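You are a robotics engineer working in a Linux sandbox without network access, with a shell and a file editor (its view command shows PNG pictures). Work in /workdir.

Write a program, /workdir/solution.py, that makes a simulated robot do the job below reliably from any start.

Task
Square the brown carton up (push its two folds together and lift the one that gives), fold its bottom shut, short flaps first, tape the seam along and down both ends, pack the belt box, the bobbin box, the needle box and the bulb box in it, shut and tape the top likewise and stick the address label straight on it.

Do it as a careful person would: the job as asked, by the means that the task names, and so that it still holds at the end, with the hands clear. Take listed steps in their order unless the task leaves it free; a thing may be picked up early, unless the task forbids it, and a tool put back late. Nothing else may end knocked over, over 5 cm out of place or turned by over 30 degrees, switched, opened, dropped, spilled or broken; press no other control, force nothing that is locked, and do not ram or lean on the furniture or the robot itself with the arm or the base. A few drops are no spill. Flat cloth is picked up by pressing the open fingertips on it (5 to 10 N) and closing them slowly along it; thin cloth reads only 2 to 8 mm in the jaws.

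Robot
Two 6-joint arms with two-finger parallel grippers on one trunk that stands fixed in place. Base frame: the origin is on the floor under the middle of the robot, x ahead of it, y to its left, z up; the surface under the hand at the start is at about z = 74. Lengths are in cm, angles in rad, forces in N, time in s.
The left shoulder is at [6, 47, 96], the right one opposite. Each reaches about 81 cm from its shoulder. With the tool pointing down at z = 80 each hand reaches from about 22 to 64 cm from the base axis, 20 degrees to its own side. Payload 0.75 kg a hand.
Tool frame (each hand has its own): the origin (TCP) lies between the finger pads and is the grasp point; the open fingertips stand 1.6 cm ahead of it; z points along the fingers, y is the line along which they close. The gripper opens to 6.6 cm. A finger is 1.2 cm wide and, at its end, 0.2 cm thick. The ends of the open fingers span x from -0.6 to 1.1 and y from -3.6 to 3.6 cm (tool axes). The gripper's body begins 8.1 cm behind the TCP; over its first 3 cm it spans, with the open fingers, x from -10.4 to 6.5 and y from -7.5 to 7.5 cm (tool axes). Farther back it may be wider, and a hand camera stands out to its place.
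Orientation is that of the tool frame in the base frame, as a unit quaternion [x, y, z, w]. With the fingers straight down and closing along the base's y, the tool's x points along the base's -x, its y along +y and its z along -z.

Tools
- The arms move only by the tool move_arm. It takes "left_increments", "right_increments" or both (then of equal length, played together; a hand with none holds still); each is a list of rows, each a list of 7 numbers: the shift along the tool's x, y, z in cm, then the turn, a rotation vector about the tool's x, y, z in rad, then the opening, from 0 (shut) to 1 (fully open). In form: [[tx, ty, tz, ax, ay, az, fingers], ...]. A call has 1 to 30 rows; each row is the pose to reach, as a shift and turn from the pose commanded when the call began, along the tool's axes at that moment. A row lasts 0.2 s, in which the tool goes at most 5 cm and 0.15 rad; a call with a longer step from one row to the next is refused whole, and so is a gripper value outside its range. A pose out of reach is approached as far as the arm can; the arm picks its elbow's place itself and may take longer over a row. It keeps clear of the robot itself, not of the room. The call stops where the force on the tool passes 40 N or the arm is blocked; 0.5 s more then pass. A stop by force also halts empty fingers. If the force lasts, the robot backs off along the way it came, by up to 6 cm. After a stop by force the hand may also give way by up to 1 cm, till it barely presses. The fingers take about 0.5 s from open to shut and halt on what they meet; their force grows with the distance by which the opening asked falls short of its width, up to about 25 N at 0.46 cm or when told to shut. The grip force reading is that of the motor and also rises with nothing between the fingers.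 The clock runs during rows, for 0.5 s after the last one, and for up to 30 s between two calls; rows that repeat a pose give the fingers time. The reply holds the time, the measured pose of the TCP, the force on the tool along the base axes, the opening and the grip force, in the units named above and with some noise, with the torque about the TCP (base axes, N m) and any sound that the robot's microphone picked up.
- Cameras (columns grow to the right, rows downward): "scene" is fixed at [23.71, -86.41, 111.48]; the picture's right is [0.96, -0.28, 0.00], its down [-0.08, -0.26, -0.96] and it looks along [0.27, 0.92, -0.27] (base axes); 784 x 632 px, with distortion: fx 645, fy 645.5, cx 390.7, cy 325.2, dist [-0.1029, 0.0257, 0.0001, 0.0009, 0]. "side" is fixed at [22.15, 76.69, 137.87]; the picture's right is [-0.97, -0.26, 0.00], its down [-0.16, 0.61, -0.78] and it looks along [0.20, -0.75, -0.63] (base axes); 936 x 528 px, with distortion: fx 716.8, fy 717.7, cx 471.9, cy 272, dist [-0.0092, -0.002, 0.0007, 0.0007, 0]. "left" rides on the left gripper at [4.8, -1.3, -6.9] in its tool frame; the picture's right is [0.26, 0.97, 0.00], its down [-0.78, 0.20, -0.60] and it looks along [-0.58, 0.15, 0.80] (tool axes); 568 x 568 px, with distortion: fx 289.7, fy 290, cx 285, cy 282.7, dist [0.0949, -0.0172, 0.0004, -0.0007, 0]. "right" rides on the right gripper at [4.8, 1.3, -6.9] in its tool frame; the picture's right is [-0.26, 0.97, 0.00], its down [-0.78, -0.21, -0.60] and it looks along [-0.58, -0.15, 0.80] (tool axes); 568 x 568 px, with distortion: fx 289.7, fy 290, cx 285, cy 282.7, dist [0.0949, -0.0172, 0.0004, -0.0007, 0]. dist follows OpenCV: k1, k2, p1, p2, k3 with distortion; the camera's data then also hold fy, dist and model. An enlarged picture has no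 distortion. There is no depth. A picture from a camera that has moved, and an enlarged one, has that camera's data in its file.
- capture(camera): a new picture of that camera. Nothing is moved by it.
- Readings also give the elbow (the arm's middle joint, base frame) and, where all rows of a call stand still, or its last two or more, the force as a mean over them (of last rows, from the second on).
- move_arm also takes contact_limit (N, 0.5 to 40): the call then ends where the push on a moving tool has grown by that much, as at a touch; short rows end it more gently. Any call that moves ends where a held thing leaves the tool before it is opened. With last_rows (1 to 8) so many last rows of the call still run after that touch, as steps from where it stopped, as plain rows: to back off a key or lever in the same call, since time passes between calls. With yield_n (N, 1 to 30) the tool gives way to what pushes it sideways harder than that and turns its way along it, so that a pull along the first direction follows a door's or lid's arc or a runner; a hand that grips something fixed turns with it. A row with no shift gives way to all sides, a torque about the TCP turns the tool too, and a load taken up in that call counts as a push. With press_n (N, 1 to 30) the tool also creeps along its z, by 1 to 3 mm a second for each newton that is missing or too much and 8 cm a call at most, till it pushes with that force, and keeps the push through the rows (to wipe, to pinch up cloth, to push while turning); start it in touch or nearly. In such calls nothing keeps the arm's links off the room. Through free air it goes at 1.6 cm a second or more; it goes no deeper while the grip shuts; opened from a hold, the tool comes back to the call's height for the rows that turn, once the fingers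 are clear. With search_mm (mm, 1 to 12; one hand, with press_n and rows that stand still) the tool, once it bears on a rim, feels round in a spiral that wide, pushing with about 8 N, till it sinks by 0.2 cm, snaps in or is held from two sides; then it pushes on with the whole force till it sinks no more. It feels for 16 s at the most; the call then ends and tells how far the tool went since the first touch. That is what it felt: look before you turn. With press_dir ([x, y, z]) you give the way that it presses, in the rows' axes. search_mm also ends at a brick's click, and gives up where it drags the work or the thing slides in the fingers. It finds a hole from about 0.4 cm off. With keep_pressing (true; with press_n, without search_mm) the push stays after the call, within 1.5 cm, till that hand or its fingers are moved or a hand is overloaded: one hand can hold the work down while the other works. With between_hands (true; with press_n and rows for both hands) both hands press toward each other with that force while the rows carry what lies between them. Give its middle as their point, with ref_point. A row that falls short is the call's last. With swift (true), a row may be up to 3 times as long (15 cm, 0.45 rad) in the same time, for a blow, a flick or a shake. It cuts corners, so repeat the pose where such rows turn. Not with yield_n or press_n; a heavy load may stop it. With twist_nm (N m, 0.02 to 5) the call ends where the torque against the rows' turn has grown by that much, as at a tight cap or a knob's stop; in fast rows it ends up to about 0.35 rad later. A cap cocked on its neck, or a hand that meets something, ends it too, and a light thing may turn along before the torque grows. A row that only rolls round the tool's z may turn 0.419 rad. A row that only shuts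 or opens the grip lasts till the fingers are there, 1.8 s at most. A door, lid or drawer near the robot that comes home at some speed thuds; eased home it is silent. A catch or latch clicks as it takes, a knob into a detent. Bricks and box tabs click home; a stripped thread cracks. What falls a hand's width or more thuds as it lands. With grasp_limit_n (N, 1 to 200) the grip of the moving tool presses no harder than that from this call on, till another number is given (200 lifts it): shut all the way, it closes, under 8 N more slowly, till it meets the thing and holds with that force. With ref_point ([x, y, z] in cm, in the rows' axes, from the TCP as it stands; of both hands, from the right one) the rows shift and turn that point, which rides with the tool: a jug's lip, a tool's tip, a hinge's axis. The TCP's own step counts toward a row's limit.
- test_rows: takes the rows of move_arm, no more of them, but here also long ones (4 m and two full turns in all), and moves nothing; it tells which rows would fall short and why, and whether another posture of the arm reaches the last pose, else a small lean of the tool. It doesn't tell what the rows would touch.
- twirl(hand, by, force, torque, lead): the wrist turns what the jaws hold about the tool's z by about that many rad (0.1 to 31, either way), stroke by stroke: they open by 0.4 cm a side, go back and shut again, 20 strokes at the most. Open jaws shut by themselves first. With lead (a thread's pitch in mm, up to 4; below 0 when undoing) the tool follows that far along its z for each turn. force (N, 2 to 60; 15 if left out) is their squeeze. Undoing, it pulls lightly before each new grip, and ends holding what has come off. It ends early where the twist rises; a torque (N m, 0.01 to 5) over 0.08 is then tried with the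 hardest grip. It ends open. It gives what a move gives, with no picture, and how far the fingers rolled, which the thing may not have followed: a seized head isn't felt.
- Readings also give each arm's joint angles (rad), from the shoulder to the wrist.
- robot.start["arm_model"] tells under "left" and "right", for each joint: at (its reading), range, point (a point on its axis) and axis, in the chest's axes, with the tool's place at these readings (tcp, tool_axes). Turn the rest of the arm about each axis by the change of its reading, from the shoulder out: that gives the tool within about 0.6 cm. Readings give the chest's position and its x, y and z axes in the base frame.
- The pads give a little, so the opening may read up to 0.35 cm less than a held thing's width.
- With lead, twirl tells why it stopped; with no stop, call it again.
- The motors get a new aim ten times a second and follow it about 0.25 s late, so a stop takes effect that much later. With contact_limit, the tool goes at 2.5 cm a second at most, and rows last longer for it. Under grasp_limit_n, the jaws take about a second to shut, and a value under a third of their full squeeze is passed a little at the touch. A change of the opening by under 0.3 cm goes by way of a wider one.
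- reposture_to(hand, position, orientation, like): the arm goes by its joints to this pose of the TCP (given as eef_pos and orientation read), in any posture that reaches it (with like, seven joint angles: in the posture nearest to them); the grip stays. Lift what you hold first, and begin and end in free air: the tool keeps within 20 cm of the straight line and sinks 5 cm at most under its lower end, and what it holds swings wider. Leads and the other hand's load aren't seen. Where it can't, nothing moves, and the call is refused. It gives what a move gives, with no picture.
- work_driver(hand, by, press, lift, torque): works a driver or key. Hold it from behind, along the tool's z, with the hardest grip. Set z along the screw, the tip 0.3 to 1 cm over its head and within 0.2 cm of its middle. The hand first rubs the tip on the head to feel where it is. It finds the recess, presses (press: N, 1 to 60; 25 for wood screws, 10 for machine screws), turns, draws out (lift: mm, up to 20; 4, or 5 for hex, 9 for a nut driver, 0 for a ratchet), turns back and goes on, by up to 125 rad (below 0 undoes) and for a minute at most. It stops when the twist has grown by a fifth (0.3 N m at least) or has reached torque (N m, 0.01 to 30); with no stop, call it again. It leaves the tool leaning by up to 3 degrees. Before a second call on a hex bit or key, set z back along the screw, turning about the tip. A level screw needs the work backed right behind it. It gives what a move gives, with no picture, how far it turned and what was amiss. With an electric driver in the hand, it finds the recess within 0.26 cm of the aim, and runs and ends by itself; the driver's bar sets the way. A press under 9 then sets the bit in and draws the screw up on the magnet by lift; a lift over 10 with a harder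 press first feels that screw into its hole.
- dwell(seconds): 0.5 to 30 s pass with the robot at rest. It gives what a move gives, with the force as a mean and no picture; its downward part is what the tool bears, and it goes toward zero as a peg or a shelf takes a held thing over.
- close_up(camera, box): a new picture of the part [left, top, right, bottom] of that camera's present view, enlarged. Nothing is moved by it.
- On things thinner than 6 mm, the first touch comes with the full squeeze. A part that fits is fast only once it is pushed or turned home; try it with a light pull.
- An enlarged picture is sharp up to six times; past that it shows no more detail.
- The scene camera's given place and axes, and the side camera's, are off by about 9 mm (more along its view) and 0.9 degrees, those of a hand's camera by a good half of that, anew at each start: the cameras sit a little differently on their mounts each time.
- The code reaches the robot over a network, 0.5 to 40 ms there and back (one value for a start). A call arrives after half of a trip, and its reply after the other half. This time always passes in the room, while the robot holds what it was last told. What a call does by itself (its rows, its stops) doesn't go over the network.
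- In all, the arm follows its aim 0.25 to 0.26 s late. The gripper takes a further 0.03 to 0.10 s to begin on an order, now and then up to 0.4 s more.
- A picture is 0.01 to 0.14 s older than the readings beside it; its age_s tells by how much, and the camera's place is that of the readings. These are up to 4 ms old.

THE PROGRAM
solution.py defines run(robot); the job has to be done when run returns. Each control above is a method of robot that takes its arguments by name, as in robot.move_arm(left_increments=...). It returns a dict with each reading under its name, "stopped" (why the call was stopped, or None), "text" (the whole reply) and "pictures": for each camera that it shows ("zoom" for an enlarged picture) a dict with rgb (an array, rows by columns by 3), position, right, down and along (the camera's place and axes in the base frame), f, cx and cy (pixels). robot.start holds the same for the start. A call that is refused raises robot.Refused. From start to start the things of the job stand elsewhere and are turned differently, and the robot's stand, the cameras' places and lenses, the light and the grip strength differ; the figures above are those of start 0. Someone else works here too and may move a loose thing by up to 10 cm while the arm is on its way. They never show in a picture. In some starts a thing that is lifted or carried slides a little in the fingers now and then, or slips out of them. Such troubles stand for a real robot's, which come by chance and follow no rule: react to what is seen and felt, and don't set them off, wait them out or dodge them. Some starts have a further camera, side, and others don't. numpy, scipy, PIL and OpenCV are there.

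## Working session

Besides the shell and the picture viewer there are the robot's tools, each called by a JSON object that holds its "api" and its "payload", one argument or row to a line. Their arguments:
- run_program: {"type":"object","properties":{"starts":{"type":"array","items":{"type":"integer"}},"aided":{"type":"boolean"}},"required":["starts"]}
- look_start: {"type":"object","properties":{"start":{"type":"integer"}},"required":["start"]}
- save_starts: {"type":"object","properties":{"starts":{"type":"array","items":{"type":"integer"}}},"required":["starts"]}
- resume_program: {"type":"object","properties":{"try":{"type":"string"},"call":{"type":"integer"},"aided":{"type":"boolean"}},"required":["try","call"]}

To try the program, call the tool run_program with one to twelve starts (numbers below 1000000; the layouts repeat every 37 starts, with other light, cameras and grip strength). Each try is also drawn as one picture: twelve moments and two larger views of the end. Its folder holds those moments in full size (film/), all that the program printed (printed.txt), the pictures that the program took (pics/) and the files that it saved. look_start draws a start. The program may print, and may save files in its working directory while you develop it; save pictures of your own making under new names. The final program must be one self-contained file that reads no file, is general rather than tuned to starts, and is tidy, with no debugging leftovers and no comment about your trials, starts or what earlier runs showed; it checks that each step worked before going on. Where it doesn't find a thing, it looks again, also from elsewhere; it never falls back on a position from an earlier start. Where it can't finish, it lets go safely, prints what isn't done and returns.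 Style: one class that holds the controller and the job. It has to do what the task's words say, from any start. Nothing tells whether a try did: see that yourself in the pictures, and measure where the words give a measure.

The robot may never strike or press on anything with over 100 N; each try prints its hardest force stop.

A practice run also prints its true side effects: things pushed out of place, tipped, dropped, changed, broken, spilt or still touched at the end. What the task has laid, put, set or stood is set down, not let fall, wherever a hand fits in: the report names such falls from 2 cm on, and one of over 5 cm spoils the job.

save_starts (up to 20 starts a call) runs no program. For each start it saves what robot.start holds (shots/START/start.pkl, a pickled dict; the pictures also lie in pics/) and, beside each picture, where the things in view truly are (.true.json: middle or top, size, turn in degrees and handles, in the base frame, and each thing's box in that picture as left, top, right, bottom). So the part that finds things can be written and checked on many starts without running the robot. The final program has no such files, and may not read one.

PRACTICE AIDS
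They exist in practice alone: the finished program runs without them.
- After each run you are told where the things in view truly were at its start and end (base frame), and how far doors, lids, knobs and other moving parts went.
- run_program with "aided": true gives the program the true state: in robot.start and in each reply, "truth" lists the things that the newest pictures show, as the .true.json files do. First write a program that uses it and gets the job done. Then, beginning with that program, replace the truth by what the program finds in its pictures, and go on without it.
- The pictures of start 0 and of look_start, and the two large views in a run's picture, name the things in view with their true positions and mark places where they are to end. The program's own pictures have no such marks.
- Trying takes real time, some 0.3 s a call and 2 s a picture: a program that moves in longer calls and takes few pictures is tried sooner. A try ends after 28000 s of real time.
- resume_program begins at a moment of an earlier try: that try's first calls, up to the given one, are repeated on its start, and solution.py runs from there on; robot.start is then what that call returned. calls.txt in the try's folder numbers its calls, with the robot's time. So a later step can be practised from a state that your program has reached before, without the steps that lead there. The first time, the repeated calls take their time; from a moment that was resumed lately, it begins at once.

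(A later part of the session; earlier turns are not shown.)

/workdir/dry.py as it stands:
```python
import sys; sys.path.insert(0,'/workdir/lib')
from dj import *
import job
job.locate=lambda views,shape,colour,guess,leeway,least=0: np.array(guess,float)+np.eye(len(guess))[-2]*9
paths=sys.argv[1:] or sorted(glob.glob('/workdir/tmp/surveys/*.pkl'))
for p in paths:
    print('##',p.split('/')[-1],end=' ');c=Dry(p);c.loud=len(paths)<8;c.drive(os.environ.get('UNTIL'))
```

View /workdir/tmp/m.png

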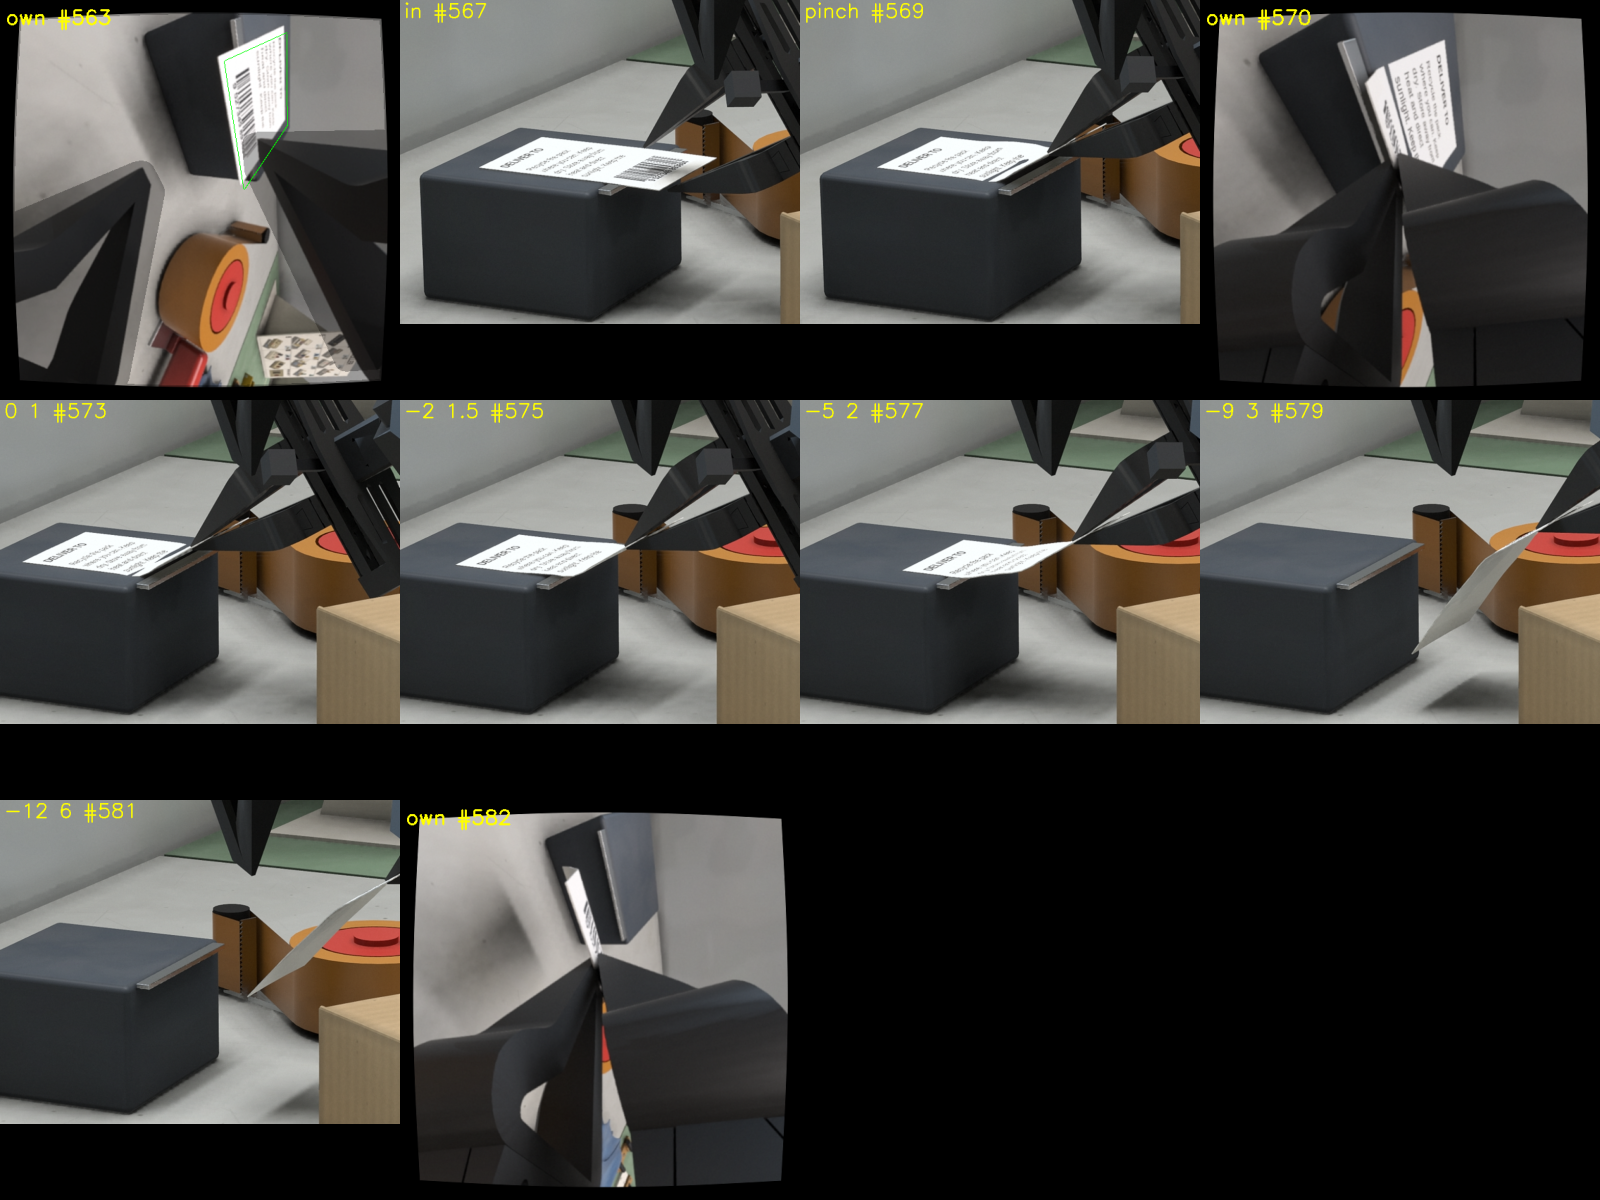

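```bash
cd /workdir; ls; wc -l lib/*.py solution.py dry.py
```

```text
an1.py
an2.py
an3.py
an4.py
an5.py
an6.py
an7.py
camerr.py
dry.py
layouts.py
lib
mont.py
pics
runs
shots
solution.py
start0
summ.py
tmp
    43 lib/base.py
   415 lib/core.py
    90 lib/ctl.py
   105 lib/dev.py
   124 lib/dj.py
    18 lib/dj_v1.py
   731 lib/job.py
    30 lib/job0.py
   175 lib/job_v1.py
   266 lib/job_v2.py
   391 lib/see.py
    26 lib/vis.py
    21 solution.py
     7 dry.py
  2442 total
```

```bash
cd /workdir; cat lib/core.py
```

```text
import re

import numpy as np
import cv2
from scipy.optimize import least_squares
from scipy.spatial.transform import Rotation

LEFT, RIGHT = HANDS = ("left", "right")
X, Y, Z = np.eye(3)
TABLE = 74.0
JOINTS = [0, 1, 3, 4, 5, 6]
UPPER_ARM, FOREARM, HAND_LENGTH, ELBOW_OFFSET = 30.594, 30.0, 19.975, 0.1974
TOOL_IN_WRIST = np.array([[0.0, 0, 1], [0, 1, 0], [-1, 0, 0]])
JOINT_FRICTION = np.array([4.0, 9.5, 8.5, 3.0, 3.0, 6.0]) / 1000
JOINT_SAG = np.array([0.0, 3.5, 2.8, 7.0, 0.7, -2.5]) / 1000
JOINT_STIFFNESS = np.array([70.0, 190, 160, 40, 55, 20])
TIP = 1.6
FULL_GAP = 6.6
FINGER_POINTS = 24
rad = np.radians


class Stuck(Exception):
    pass


def unit(v):
    v = np.asarray(v, float)
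    return v / np.linalg.norm(v)


def rot(v):
    return Rotation.from_rotvec(v).as_matrix()


def rotvec(R):
    return Rotation.from_matrix(R).as_rotvec()


def pose(p, R=None):
    T = np.eye(4)
    T[:3, 3] = p
    if R is not None:
        T[:3, :3] = R
    return T


def inv(T):
    return pose(-T[:3, :3].T @ T[:3, 3], T[:3, :3].T)


def apply(T, points):
    return np.asarray(points, float) @ T[:3, :3].T + T[:3, 3]


def shift(T, d):
    return pose(T[:3, 3] + d, T[:3, :3])


def turn_about(T, point, v):
    R = rot(v)
    return pose(point - R @ point, R) @ T


def axes(z, y):
    z = unit(z)
    y = unit(y - z * (z @ y))
    return np.c_[np.cross(y, z), y, z]


def blend(A, B, s):
    return pose(A[:3, 3] + (B[:3, 3] - A[:3, 3]) * s, A[:3, :3] @ rot(rotvec(A[:3, :3].T @ B[:3, :3]) * s))


def span(A, B, distance, angle):
    """How far two poses are apart, in units of a distance or an angle, whichever is more."""
    return max(np.linalg.norm(B[:3, 3] - A[:3, 3]) / distance, np.linalg.norm(rotvec(A[:3, :3].T @ B[:3, :3])) / angle)


def camera_pose(picture):
    return pose(picture["position"], Rotation.from_matrix(np.c_[picture["right"], picture["down"], picture["along"]]).as_matrix())


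def tip(p, R, side=0.0):
    """The tool pose that has the fingertips' middle, or a point `side` cm off it along y, at p."""
    return pose(np.asarray(p, float) - TIP * R[:, 2] - side * R[:, 1], R)


def spin(axis, angles):
    """Rotation matrices about a coordinate axis, one for each angle."""
    R = np.zeros(np.shape(angles) + (3, 3))
    i, j = (axis + 1) % 3, (axis + 2) % 3
    R[..., axis, axis] = 1
    R[..., i, i] = R[..., j, j] = np.cos(angles)
    R[..., j, i] = np.sin(angles)
    R[..., i, j] = -R[..., j, i]
    return R


def block(centre, size, R=None):
    return pose(centre, R), np.asarray(size, float) / 2


def grid(xs, ys, zs, radius=0.0):
    return [(x, y, z, radius) for x in xs for y in ys for z in zs]


def hand_spheres(opening):
    """Points with radii that outline the gripper, in the tool frame."""
    gap = opening * FULL_GAP / 2
    spheres = []
    for back in (0.0, 1.5, 3.0, 5.0, 6.7):
        wide, inner, outer = 0.6 + 0.32 * back, gap + 0.1 * back, gap + 0.2 + 0.38 * back
        spheres += grid((-wide, wide), (-outer, -inner, inner, outer), (TIP - back,))
    spheres += grid((-2.5, 1.5), np.linspace(-7.5, 7.5, 7), (-7.1, -9.9))
    spheres += grid((4.0, 6.2), (-2.4, 0.0, 2.4), (-6.7, -8.9))
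    spheres += grid((-11.0, -8.5, -6.0), (-2.7, 0.0, 2.7), (-9.1, -13.7))
    spheres += grid((0.0,), (0.0,), (-12.0, -15.0, -18.0, -20.0), 3.4)
    return np.array(spheres)


def block_distances(points, solids):
    """How far points are from each of some blocks, along the first axis of the result."""
    T, half = (np.array(part) for part in zip(*solids))
    d = np.abs((points.reshape(-1, 3) - T[:, None, :3, 3]) @ T[:, :3, :3]) - half[:, None]
    return (np.sqrt((np.maximum(d, 0) ** 2).sum(2)) + np.minimum(d.max(2), 0)).reshape(len(T), *points.shape[:-1])


class Arms:
    def __init__(self, robot):
        self.robot = robot
        self.last = robot.start
        chest = np.array(robot.start["chest position"])
        model = robot.start["arm_model"]
        self.shoulder = {h: chest + model[h]["point"][1] for h in HANDS}
        self.sense = {h: np.sign(model[h]["axis"][0][2]) for h in HANDS}
        self.limits = np.array(model[LEFT]["range"])[JOINTS] + [0.02, -0.02]
        self.limits[4] = 0.2, 2.0
        self.limits[2, 0] = 0.4
        self.offset = {h: np.zeros(6) for h in HANDS}
        self.opening = {h: 1.0 for h in HANDS}
        self.load = {h: np.zeros((0, 4)) for h in HANDS}
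        self.commanded, self.aim, self.drift, self.bias = {}, {}, {}, {}
        for h in HANDS:
            self.resync(h)
        self.mount = {h: inv(self.commanded[h]) @ camera_pose(robot.start["pictures"][h]) for h in HANDS}
        self.solids = {"table": block([70, 0, TABLE - 5], [94, 300, 10]),
                       "platform": block([-10, 0, 73.5], [57, 130, 20])}
        self.rng = np.random.default_rng(0)
        self.heard = []

    # ---- kinematics

    def chain(self, h, q):
        """Elbow, wrist, tool position and tool axes for joint angles q (any leading shape)."""
        q, s = np.asarray(q, float), self.sense[h]
        waist = spin(2, s * q[..., 0])
        elbow = self.shoulder[h] + UPPER_ARM * (waist @ spin(1, q[..., 1] + ELBOW_OFFSET))[..., 2]
        fore = waist @ spin(1, q[..., 1] + q[..., 2] - np.pi / 2)
        wrist = elbow + FOREARM * fore[..., 0]
        R = fore @ spin(0, s * q[..., 3]) @ spin(1, q[..., 4]) @ spin(0, s * q[..., 5]) @ TOOL_IN_WRIST
        return elbow, wrist, wrist + HAND_LENGTH * R[..., 2], R

    def fk(self, h, q):
        return pose(*self.chain(h, q)[2:])

    def ik(self, h, T):
        """The joint angles that put the tool at the poses T, with the wrist bent forward; NaN where it is too far."""
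        s, T = self.sense[h], np.asarray(T)
        x, y, z = np.moveaxis(T[..., :3, 3] - HAND_LENGTH * T[..., :3, 2] - self.shoulder[h], -1, 0)
        d = np.sqrt(x * x + y * y + z * z)
        d = np.where((d > 12) & (d < UPPER_ARM + FOREARM - 0.2), d, np.nan)
        q0 = s * np.arctan2(y, x)
        upper = np.arctan2(np.hypot(x, y), z) - np.arccos((UPPER_ARM ** 2 + d * d - FOREARM ** 2) / (2 * UPPER_ARM * d))
        bend = np.arccos((d * d - UPPER_ARM ** 2 - FOREARM ** 2) / (2 * UPPER_ARM * FOREARM))
        M = np.swapaxes(spin(2, s * q0) @ spin(1, upper + bend - np.pi / 2), -1, -2) @ T[..., :3, :3] @ TOOL_IN_WRIST.T
        Q = np.stack([q0, upper - ELBOW_OFFSET, bend + ELBOW_OFFSET, s * np.arctan2(M[..., 1, 0], -M[..., 2, 0]),
                      np.arccos(np.clip(M[..., 0, 0], -1, 1)), s * np.arctan2(M[..., 0, 1], M[..., 0, 2])], -1)
        return (Q - self.offset[h] + np.pi) % (2 * np.pi) - np.pi + self.offset[h]

    def leeway(self, h, Q):
        """How far joint angles stay from their limits and from the stretched arm; negative if they are out of reach."""
        Q = Q - self.offset[h]
        return np.nan_to_num(np.minimum(Q - self.limits[:, 0], self.limits[:, 1] - Q).min(-1), nan=-1.0)

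    def postures(self, h, T):
        q = self.ik(h, T)
        return [q] if self.leeway(h, q) > 0 else []

    def follow(self, h, poses, q=None, jump=0.7):
        """Joint angles along closely spaced poses, starting from q; None if the arm cannot follow them."""
        Q = self.ik(h, poses)
        if self.leeway(h, Q).min() > 0 and np.abs(np.diff(Q, axis=0, prepend=[Q[0] if q is None else q])).max() <= jump:
            return Q
        return None

    def loaded(self, h, T, force, point=(0, 0, TIP)):
        """The pose to aim at so that the soft arm, held at T by what it touches, pushes with this force at a tool point."""
        q = self.ik(h, T)
        if self.leeway(h, q) <= 0:
            raise Stuck(f"a pose is out of the {h} hand's reach")
        p, R = self.chain(h, q + np.r_[np.eye(6) * 1e-4, np.zeros((1, 6))])[2:]
        p = p + R @ np.array(point, float)
        return self.fk(h, q + (p[:6] - p[6]) / 1e-2 @ force / JOINT_STIFFNESS)

    def read_pose(self, h):
        return pose(self.last[h + "_eef_pos"], Rotation.from_quat(self.last[h + "_orientation"]).as_matrix())

    def joints(self, h):
        coarse, fine = np.array(self.last[h + "_joint angles"])[JOINTS], self.ik(h, self.read_pose(h))
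        return (fine if np.abs(fine - coarse).max() < 0.03 else coarse) + self.offset[h]

    def at(self, h):
        return self.fk(h, self.joints(h))

    def goal(self, h):
        return self.fk(h, self.aim[h])

    def tip_at(self, h, side=0.0):
        return apply(self.at(h), [0, side, TIP])

    def gap(self, h):
        return self.last[h + "_finger_gap"]

    def resync(self, h):
        self.commanded[h], self.aim[h] = self.read_pose(h), self.joints(h)
        self.drift[h], self.bias[h] = np.zeros(6), np.zeros(6)

    # ---- clearance

    def body(self, h, Q, opening=None, load=None):
        """Centres (poses x points x 3) and radii of the spheres that outline an arm and its load."""
        elbow, wrist, p, R = self.chain(h, np.atleast_2d(Q))
        spheres = np.r_[hand_spheres(self.opening[h] if opening is None else opening), self.load[h] if load is None else load]
        hand = p[:, None] + np.einsum("nij,kj->nki", R, spheres[:, :3])
        along = np.linspace(0, 0.85, 6)[None, :, None]
        arm = elbow[:, None] * (1 - along) + wrist[:, None] * along
        return np.concatenate([hand, arm], 1), np.r_[spheres[:, 3], np.full(6, 3.4)]

    def gaps(self, h, Q, ignore=(), opening=None, touch=(), solids=None, load=None):
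        """The least distances to the solids and to the other arm, for each row of joint angles; the fingers may `touch` some."""
        points, radii = self.body(h, Q, opening, load)
        solids = {name: solid for name, solid in (solids or self.solids).items() if not name.startswith(ignore)}
        distances = block_distances(points, solids.values()) - radii
        gaps = {name: d[:, FINGER_POINTS * name.startswith(touch):].min(1) for name, d in zip(solids, distances)}
        if "arm" not in ignore:
            there, sizes = self.body(HANDS[h == LEFT], self.aim[HANDS[h == LEFT]])
            d2 = (points ** 2).sum(2)[:, :, None] + (there ** 2).sum(2)[:, None] - 2 * points @ there.transpose(0, 2, 1)
            gaps["arm"] = (np.sqrt(np.maximum(d2, 0)) - radii[:, None] - sizes).min((1, 2)) - 1.0
        return gaps

    def clearance(self, h, Q, ignore=(), **options):
        return np.min(list(self.gaps(h, Q, ignore, **options).values()), 0)

    def rate(self, h, way, ignore=("arm",), **options):
        """How roomy a way through some poses is, in cm; nearness to the joints' limits counts like nearness to a solid."""
        Q = self.ik(h, way)
        leeway = self.leeway(h, Q).min()
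        if leeway <= 0 or (len(Q) > 1 and np.abs(np.diff(Q, axis=0)).max() > 1.5):
            return -99.0
        return min(8 * leeway, self.clearance(h, Q, ignore, **options).min())

    def best(self, options, *ratings, enough=1.5):
        """The option whose worst rating is highest, and that rating; of those with enough, the first."""
        choice, highest = None, -np.inf
        for option in options:
            worst = enough
            for rating in ratings:
                if worst > highest:
                    worst = min(worst, rating(option))
            if worst > highest:
                choice, highest = option, worst
            if highest >= enough:
                break
        return choice, highest

    def plan(self, h, target, margin=2.0, ignore=()):
        """A path by the joints from the present aim to the target angles that keeps clear of everything."""
        start = self.aim[h]
        weights = np.array([55, 55, 40, 18, 22, 12.0])
        ends = self.clearance(h, [start, target], ignore)
        if ends[1] < -1:
            raise Stuck(f"there is no room for the {h} hand")

        def line(a, b):
            return np.linspace(a, b, int(np.linalg.norm((b - a) * weights) / 1.5) + 2)

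        def free(a, b):
            Q = line(a, b)
            need = np.full(len(Q), margin)
            for end, gap in zip((start, target), ends):
                need = np.minimum(need, gap - 0.15 + 0.15 * np.linalg.norm((Q - end) * weights, axis=1))
            return np.all(self.clearance(h, Q, ignore) >= need)

        def raised(q):
            T, options = self.fk(h, q), [[]]
            for d in (Z * 6, -T[:3, 2] * 6 + Z * 2, Z * 14, -T[:3, 2] * 8 + Z * 12, Z * 24 - X * 4):
                path = self.follow(h, [shift(T, d * s) for s in (0.25, 0.5, 0.75, 1)], q)
                if path is not None and free(q, path[-1]):
                    options.append([path[-1]])
            return options

        def length(nodes):
            return np.linalg.norm(np.diff(nodes, axis=0) * weights, axis=1).sum()

        if free(start, target):
            return [target]
        routes = [([start] + a, b + [target]) for a in raised(start) for b in raised(target)]
        for head, tail in sorted(routes, key=lambda r: length(r[0] + r[1])):
            if free(head[-1], tail[0]):
                return head[1:] + tail
        for attempt in range(400):
            head, tail = routes[self.rng.integers(len(routes))]
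            via = (head[-1] + tail[0]) / 2 + self.rng.normal(size=6) * [0.3, 0.3, 0.3, 0.5, 0.5, 0.7] * (0.5 + attempt / 300)
            via = np.clip(via - [0, 0.2, 0, 0, 0, 0], *self.limits.T)
            if self.clearance(h, via, ignore)[0] > margin and free(head[-1], via) and free(via, tail[0]):
                return head[1:] + [via] + tail
        raise Stuck(f"no free way for the {h} hand")

    # ---- motion

    def call(self, name, **arguments):
        reply = getattr(self.robot, name)(**arguments)
        if "left_eef_pos" in reply:
            self.last = reply
            self.heard += [sound for line in re.findall(r"heard: (.*)", reply["text"]) for sound in line.split(", ")]
        return reply

    def motor_pose(self, h, q):
        """The pose to command so that the soft, rubbing joints come to the true angles q."""
        self.drift[h] = np.clip(self.drift[h] + (q - self.aim[h]) / 0.002, -1, 1)
        self.aim[h] = q
        return self.fk(h, q - self.offset[h] + JOINT_FRICTION * self.drift[h] - JOINT_SAG + self.bias[h])

    def play(self, paths, hold=0, **options):
        """Runs rows of true joint angles, for one hand or both; tells whether they ran to their end."""
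        rows = [{h: self.commanded[h] for h in paths}]
        for i in range(max(len(Q) for Q in paths.values()) + hold):
            before, after = rows[-1], {h: self.motor_pose(h, Q[min(i, len(Q) - 1)]) for h, Q in paths.items()}
            parts = int(max(span(before[h], after[h], 4.9, 0.147) for h in paths)) + 1
            rows += [{h: blend(before[h], after[h], (k + 1) / parts) for h in paths} for k in range(parts)]
        for chunk in np.array_split(rows[1:], np.ceil((len(rows) - 1) / 30)):
            steps = {h: [inv(self.commanded[h]) @ row[h] for row in chunk] for h in paths}
            reply = self.call("move_arm", **options, **{
                h + "_increments": [[*map(float, S[:3, 3]), *map(float, rotvec(S[:3, :3])), float(self.opening[h])] for S in steps[h]]
                for h in paths})
            self.commanded.update(chunk[-1])
            if reply["stopped"]:
                for h in paths:
                    self.resync(h)
                return False
        return True

    def settle(self, *hands, within=0.15):
        """Takes out what is left of the tracking error of hands that stand in free air."""
        for attempt in range(3):
            astray = [h for h in hands if span(self.at(h), self.goal(h), within, 0.02) > 1]
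            if not astray:
                return
            for h in astray:
                error = np.clip(self.aim[h] - self.joints(h), -0.04, 0.04)
                moves = np.abs(error) > 0.0015
                self.bias[h] = self.bias[h] + error * moves * np.where(error * self.drift[h] < 0, 0.5, 1.0)
                self.drift[h] = np.where(moves, np.sign(error), self.drift[h])
            self.play({h: [self.aim[h]] for h in astray})

    def creep(self, h, *poses):
        """Goes on in short steps, each corrected by the tracking error of the one before."""
        for T in poses:
            self.bias[h] = self.bias[h] + np.clip(self.aim[h] - self.joints(h), -0.02, 0.02)
            self.move(**{h: T}, speed=3)

    def move(self, left=None, right=None, speed=8.0, turn=0.6, hold=0, grip=None, **options):
        """Moves the tools on straight lines through true poses; lists for both hands keep in step."""
        ways = {h: list(way) if isinstance(way, list) else [way] for h, way in zip(HANDS, (left, right)) if way is not None}
        for h, opening in (grip or {}).items():
            self.opening[h] = opening
            ways.setdefault(h, [self.goal(h)])
        legs = max(len(way) for way in ways.values())
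        ways = {h: [self.goal(h)] + way + way[-1:] * (legs - len(way)) for h, way in ways.items()}
        rows = np.max([[span(a, b, speed, turn) / 0.2 for a, b in zip(way, way[1:])] for way in ways.values()], 0)
        marks = np.r_[0, np.cumsum(rows + 1e-6)]
        times = np.interp(np.linspace(0, marks[-1], int(np.ceil(marks[-1])) + 1)[1:], marks, np.arange(legs + 1))
        for refinement in range(4):
            paths = {h: self.follow(h, [blend(way[i], way[i + 1], t - i) for t in times for i in [min(int(t), legs - 1)]], self.aim[h], 2.0)
                     for h, way in ways.items()}
            if any(Q is None for Q in paths.values()):
                raise Stuck("a hand cannot follow its way")
            jumps = np.max([np.abs(np.diff(np.r_[[self.aim[h]], Q], axis=0)).max(1) for h, Q in paths.items()], 0) > 0.3
            if not jumps.any():
                break
            times = np.sort(np.r_[times, ((np.r_[0, times[:-1]] + times) / 2)[jumps]])
        else:
            raise Stuck("a hand's way twists its wrist")
        return self.play(paths, hold, **options)

    def travel(self, h, target, opening=None, margin=2.0, ignore=(), pace=1.0):
        """Goes through free air to a pose or to joint angles."""
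        if np.shape(target) == (4, 4):
            options = self.postures(h, target)
            if not options:
                raise Stuck(f"a pose is out of the {h} hand's reach")
            target = min(options, key=lambda q: np.abs(q - self.aim[h]).sum())
        if opening is not None:
            self.opening[h] = opening
        nodes = [self.aim[h]] + self.plan(h, target, margin, ignore)
        self.bias[h] = self.bias[h] * 0.5
        Q = np.concatenate([np.linspace(a, b, 60) for a, b in zip(nodes, nodes[1:])])
        p, R = self.chain(h, Q)[2:]
        turned = np.linalg.norm(rotvec(R[:-1].transpose(0, 2, 1) @ R[1:]), axis=1)
        cost = np.max([np.linalg.norm(np.diff(p, axis=0), axis=1) / 4.0, turned / 0.135, np.abs(np.diff(Q, axis=0)).max(1) / 0.2], 0)
        marks = np.r_[0, np.cumsum(cost / pace + 1e-9)]
        times = np.linspace(0, marks[-1], int(np.ceil(marks[-1])) + 1)[1:]
        if not self.play({h: np.array([np.interp(times, marks, column) for column in Q.T]).T}):
            raise Stuck(f"the {h} hand met something on its way")
```

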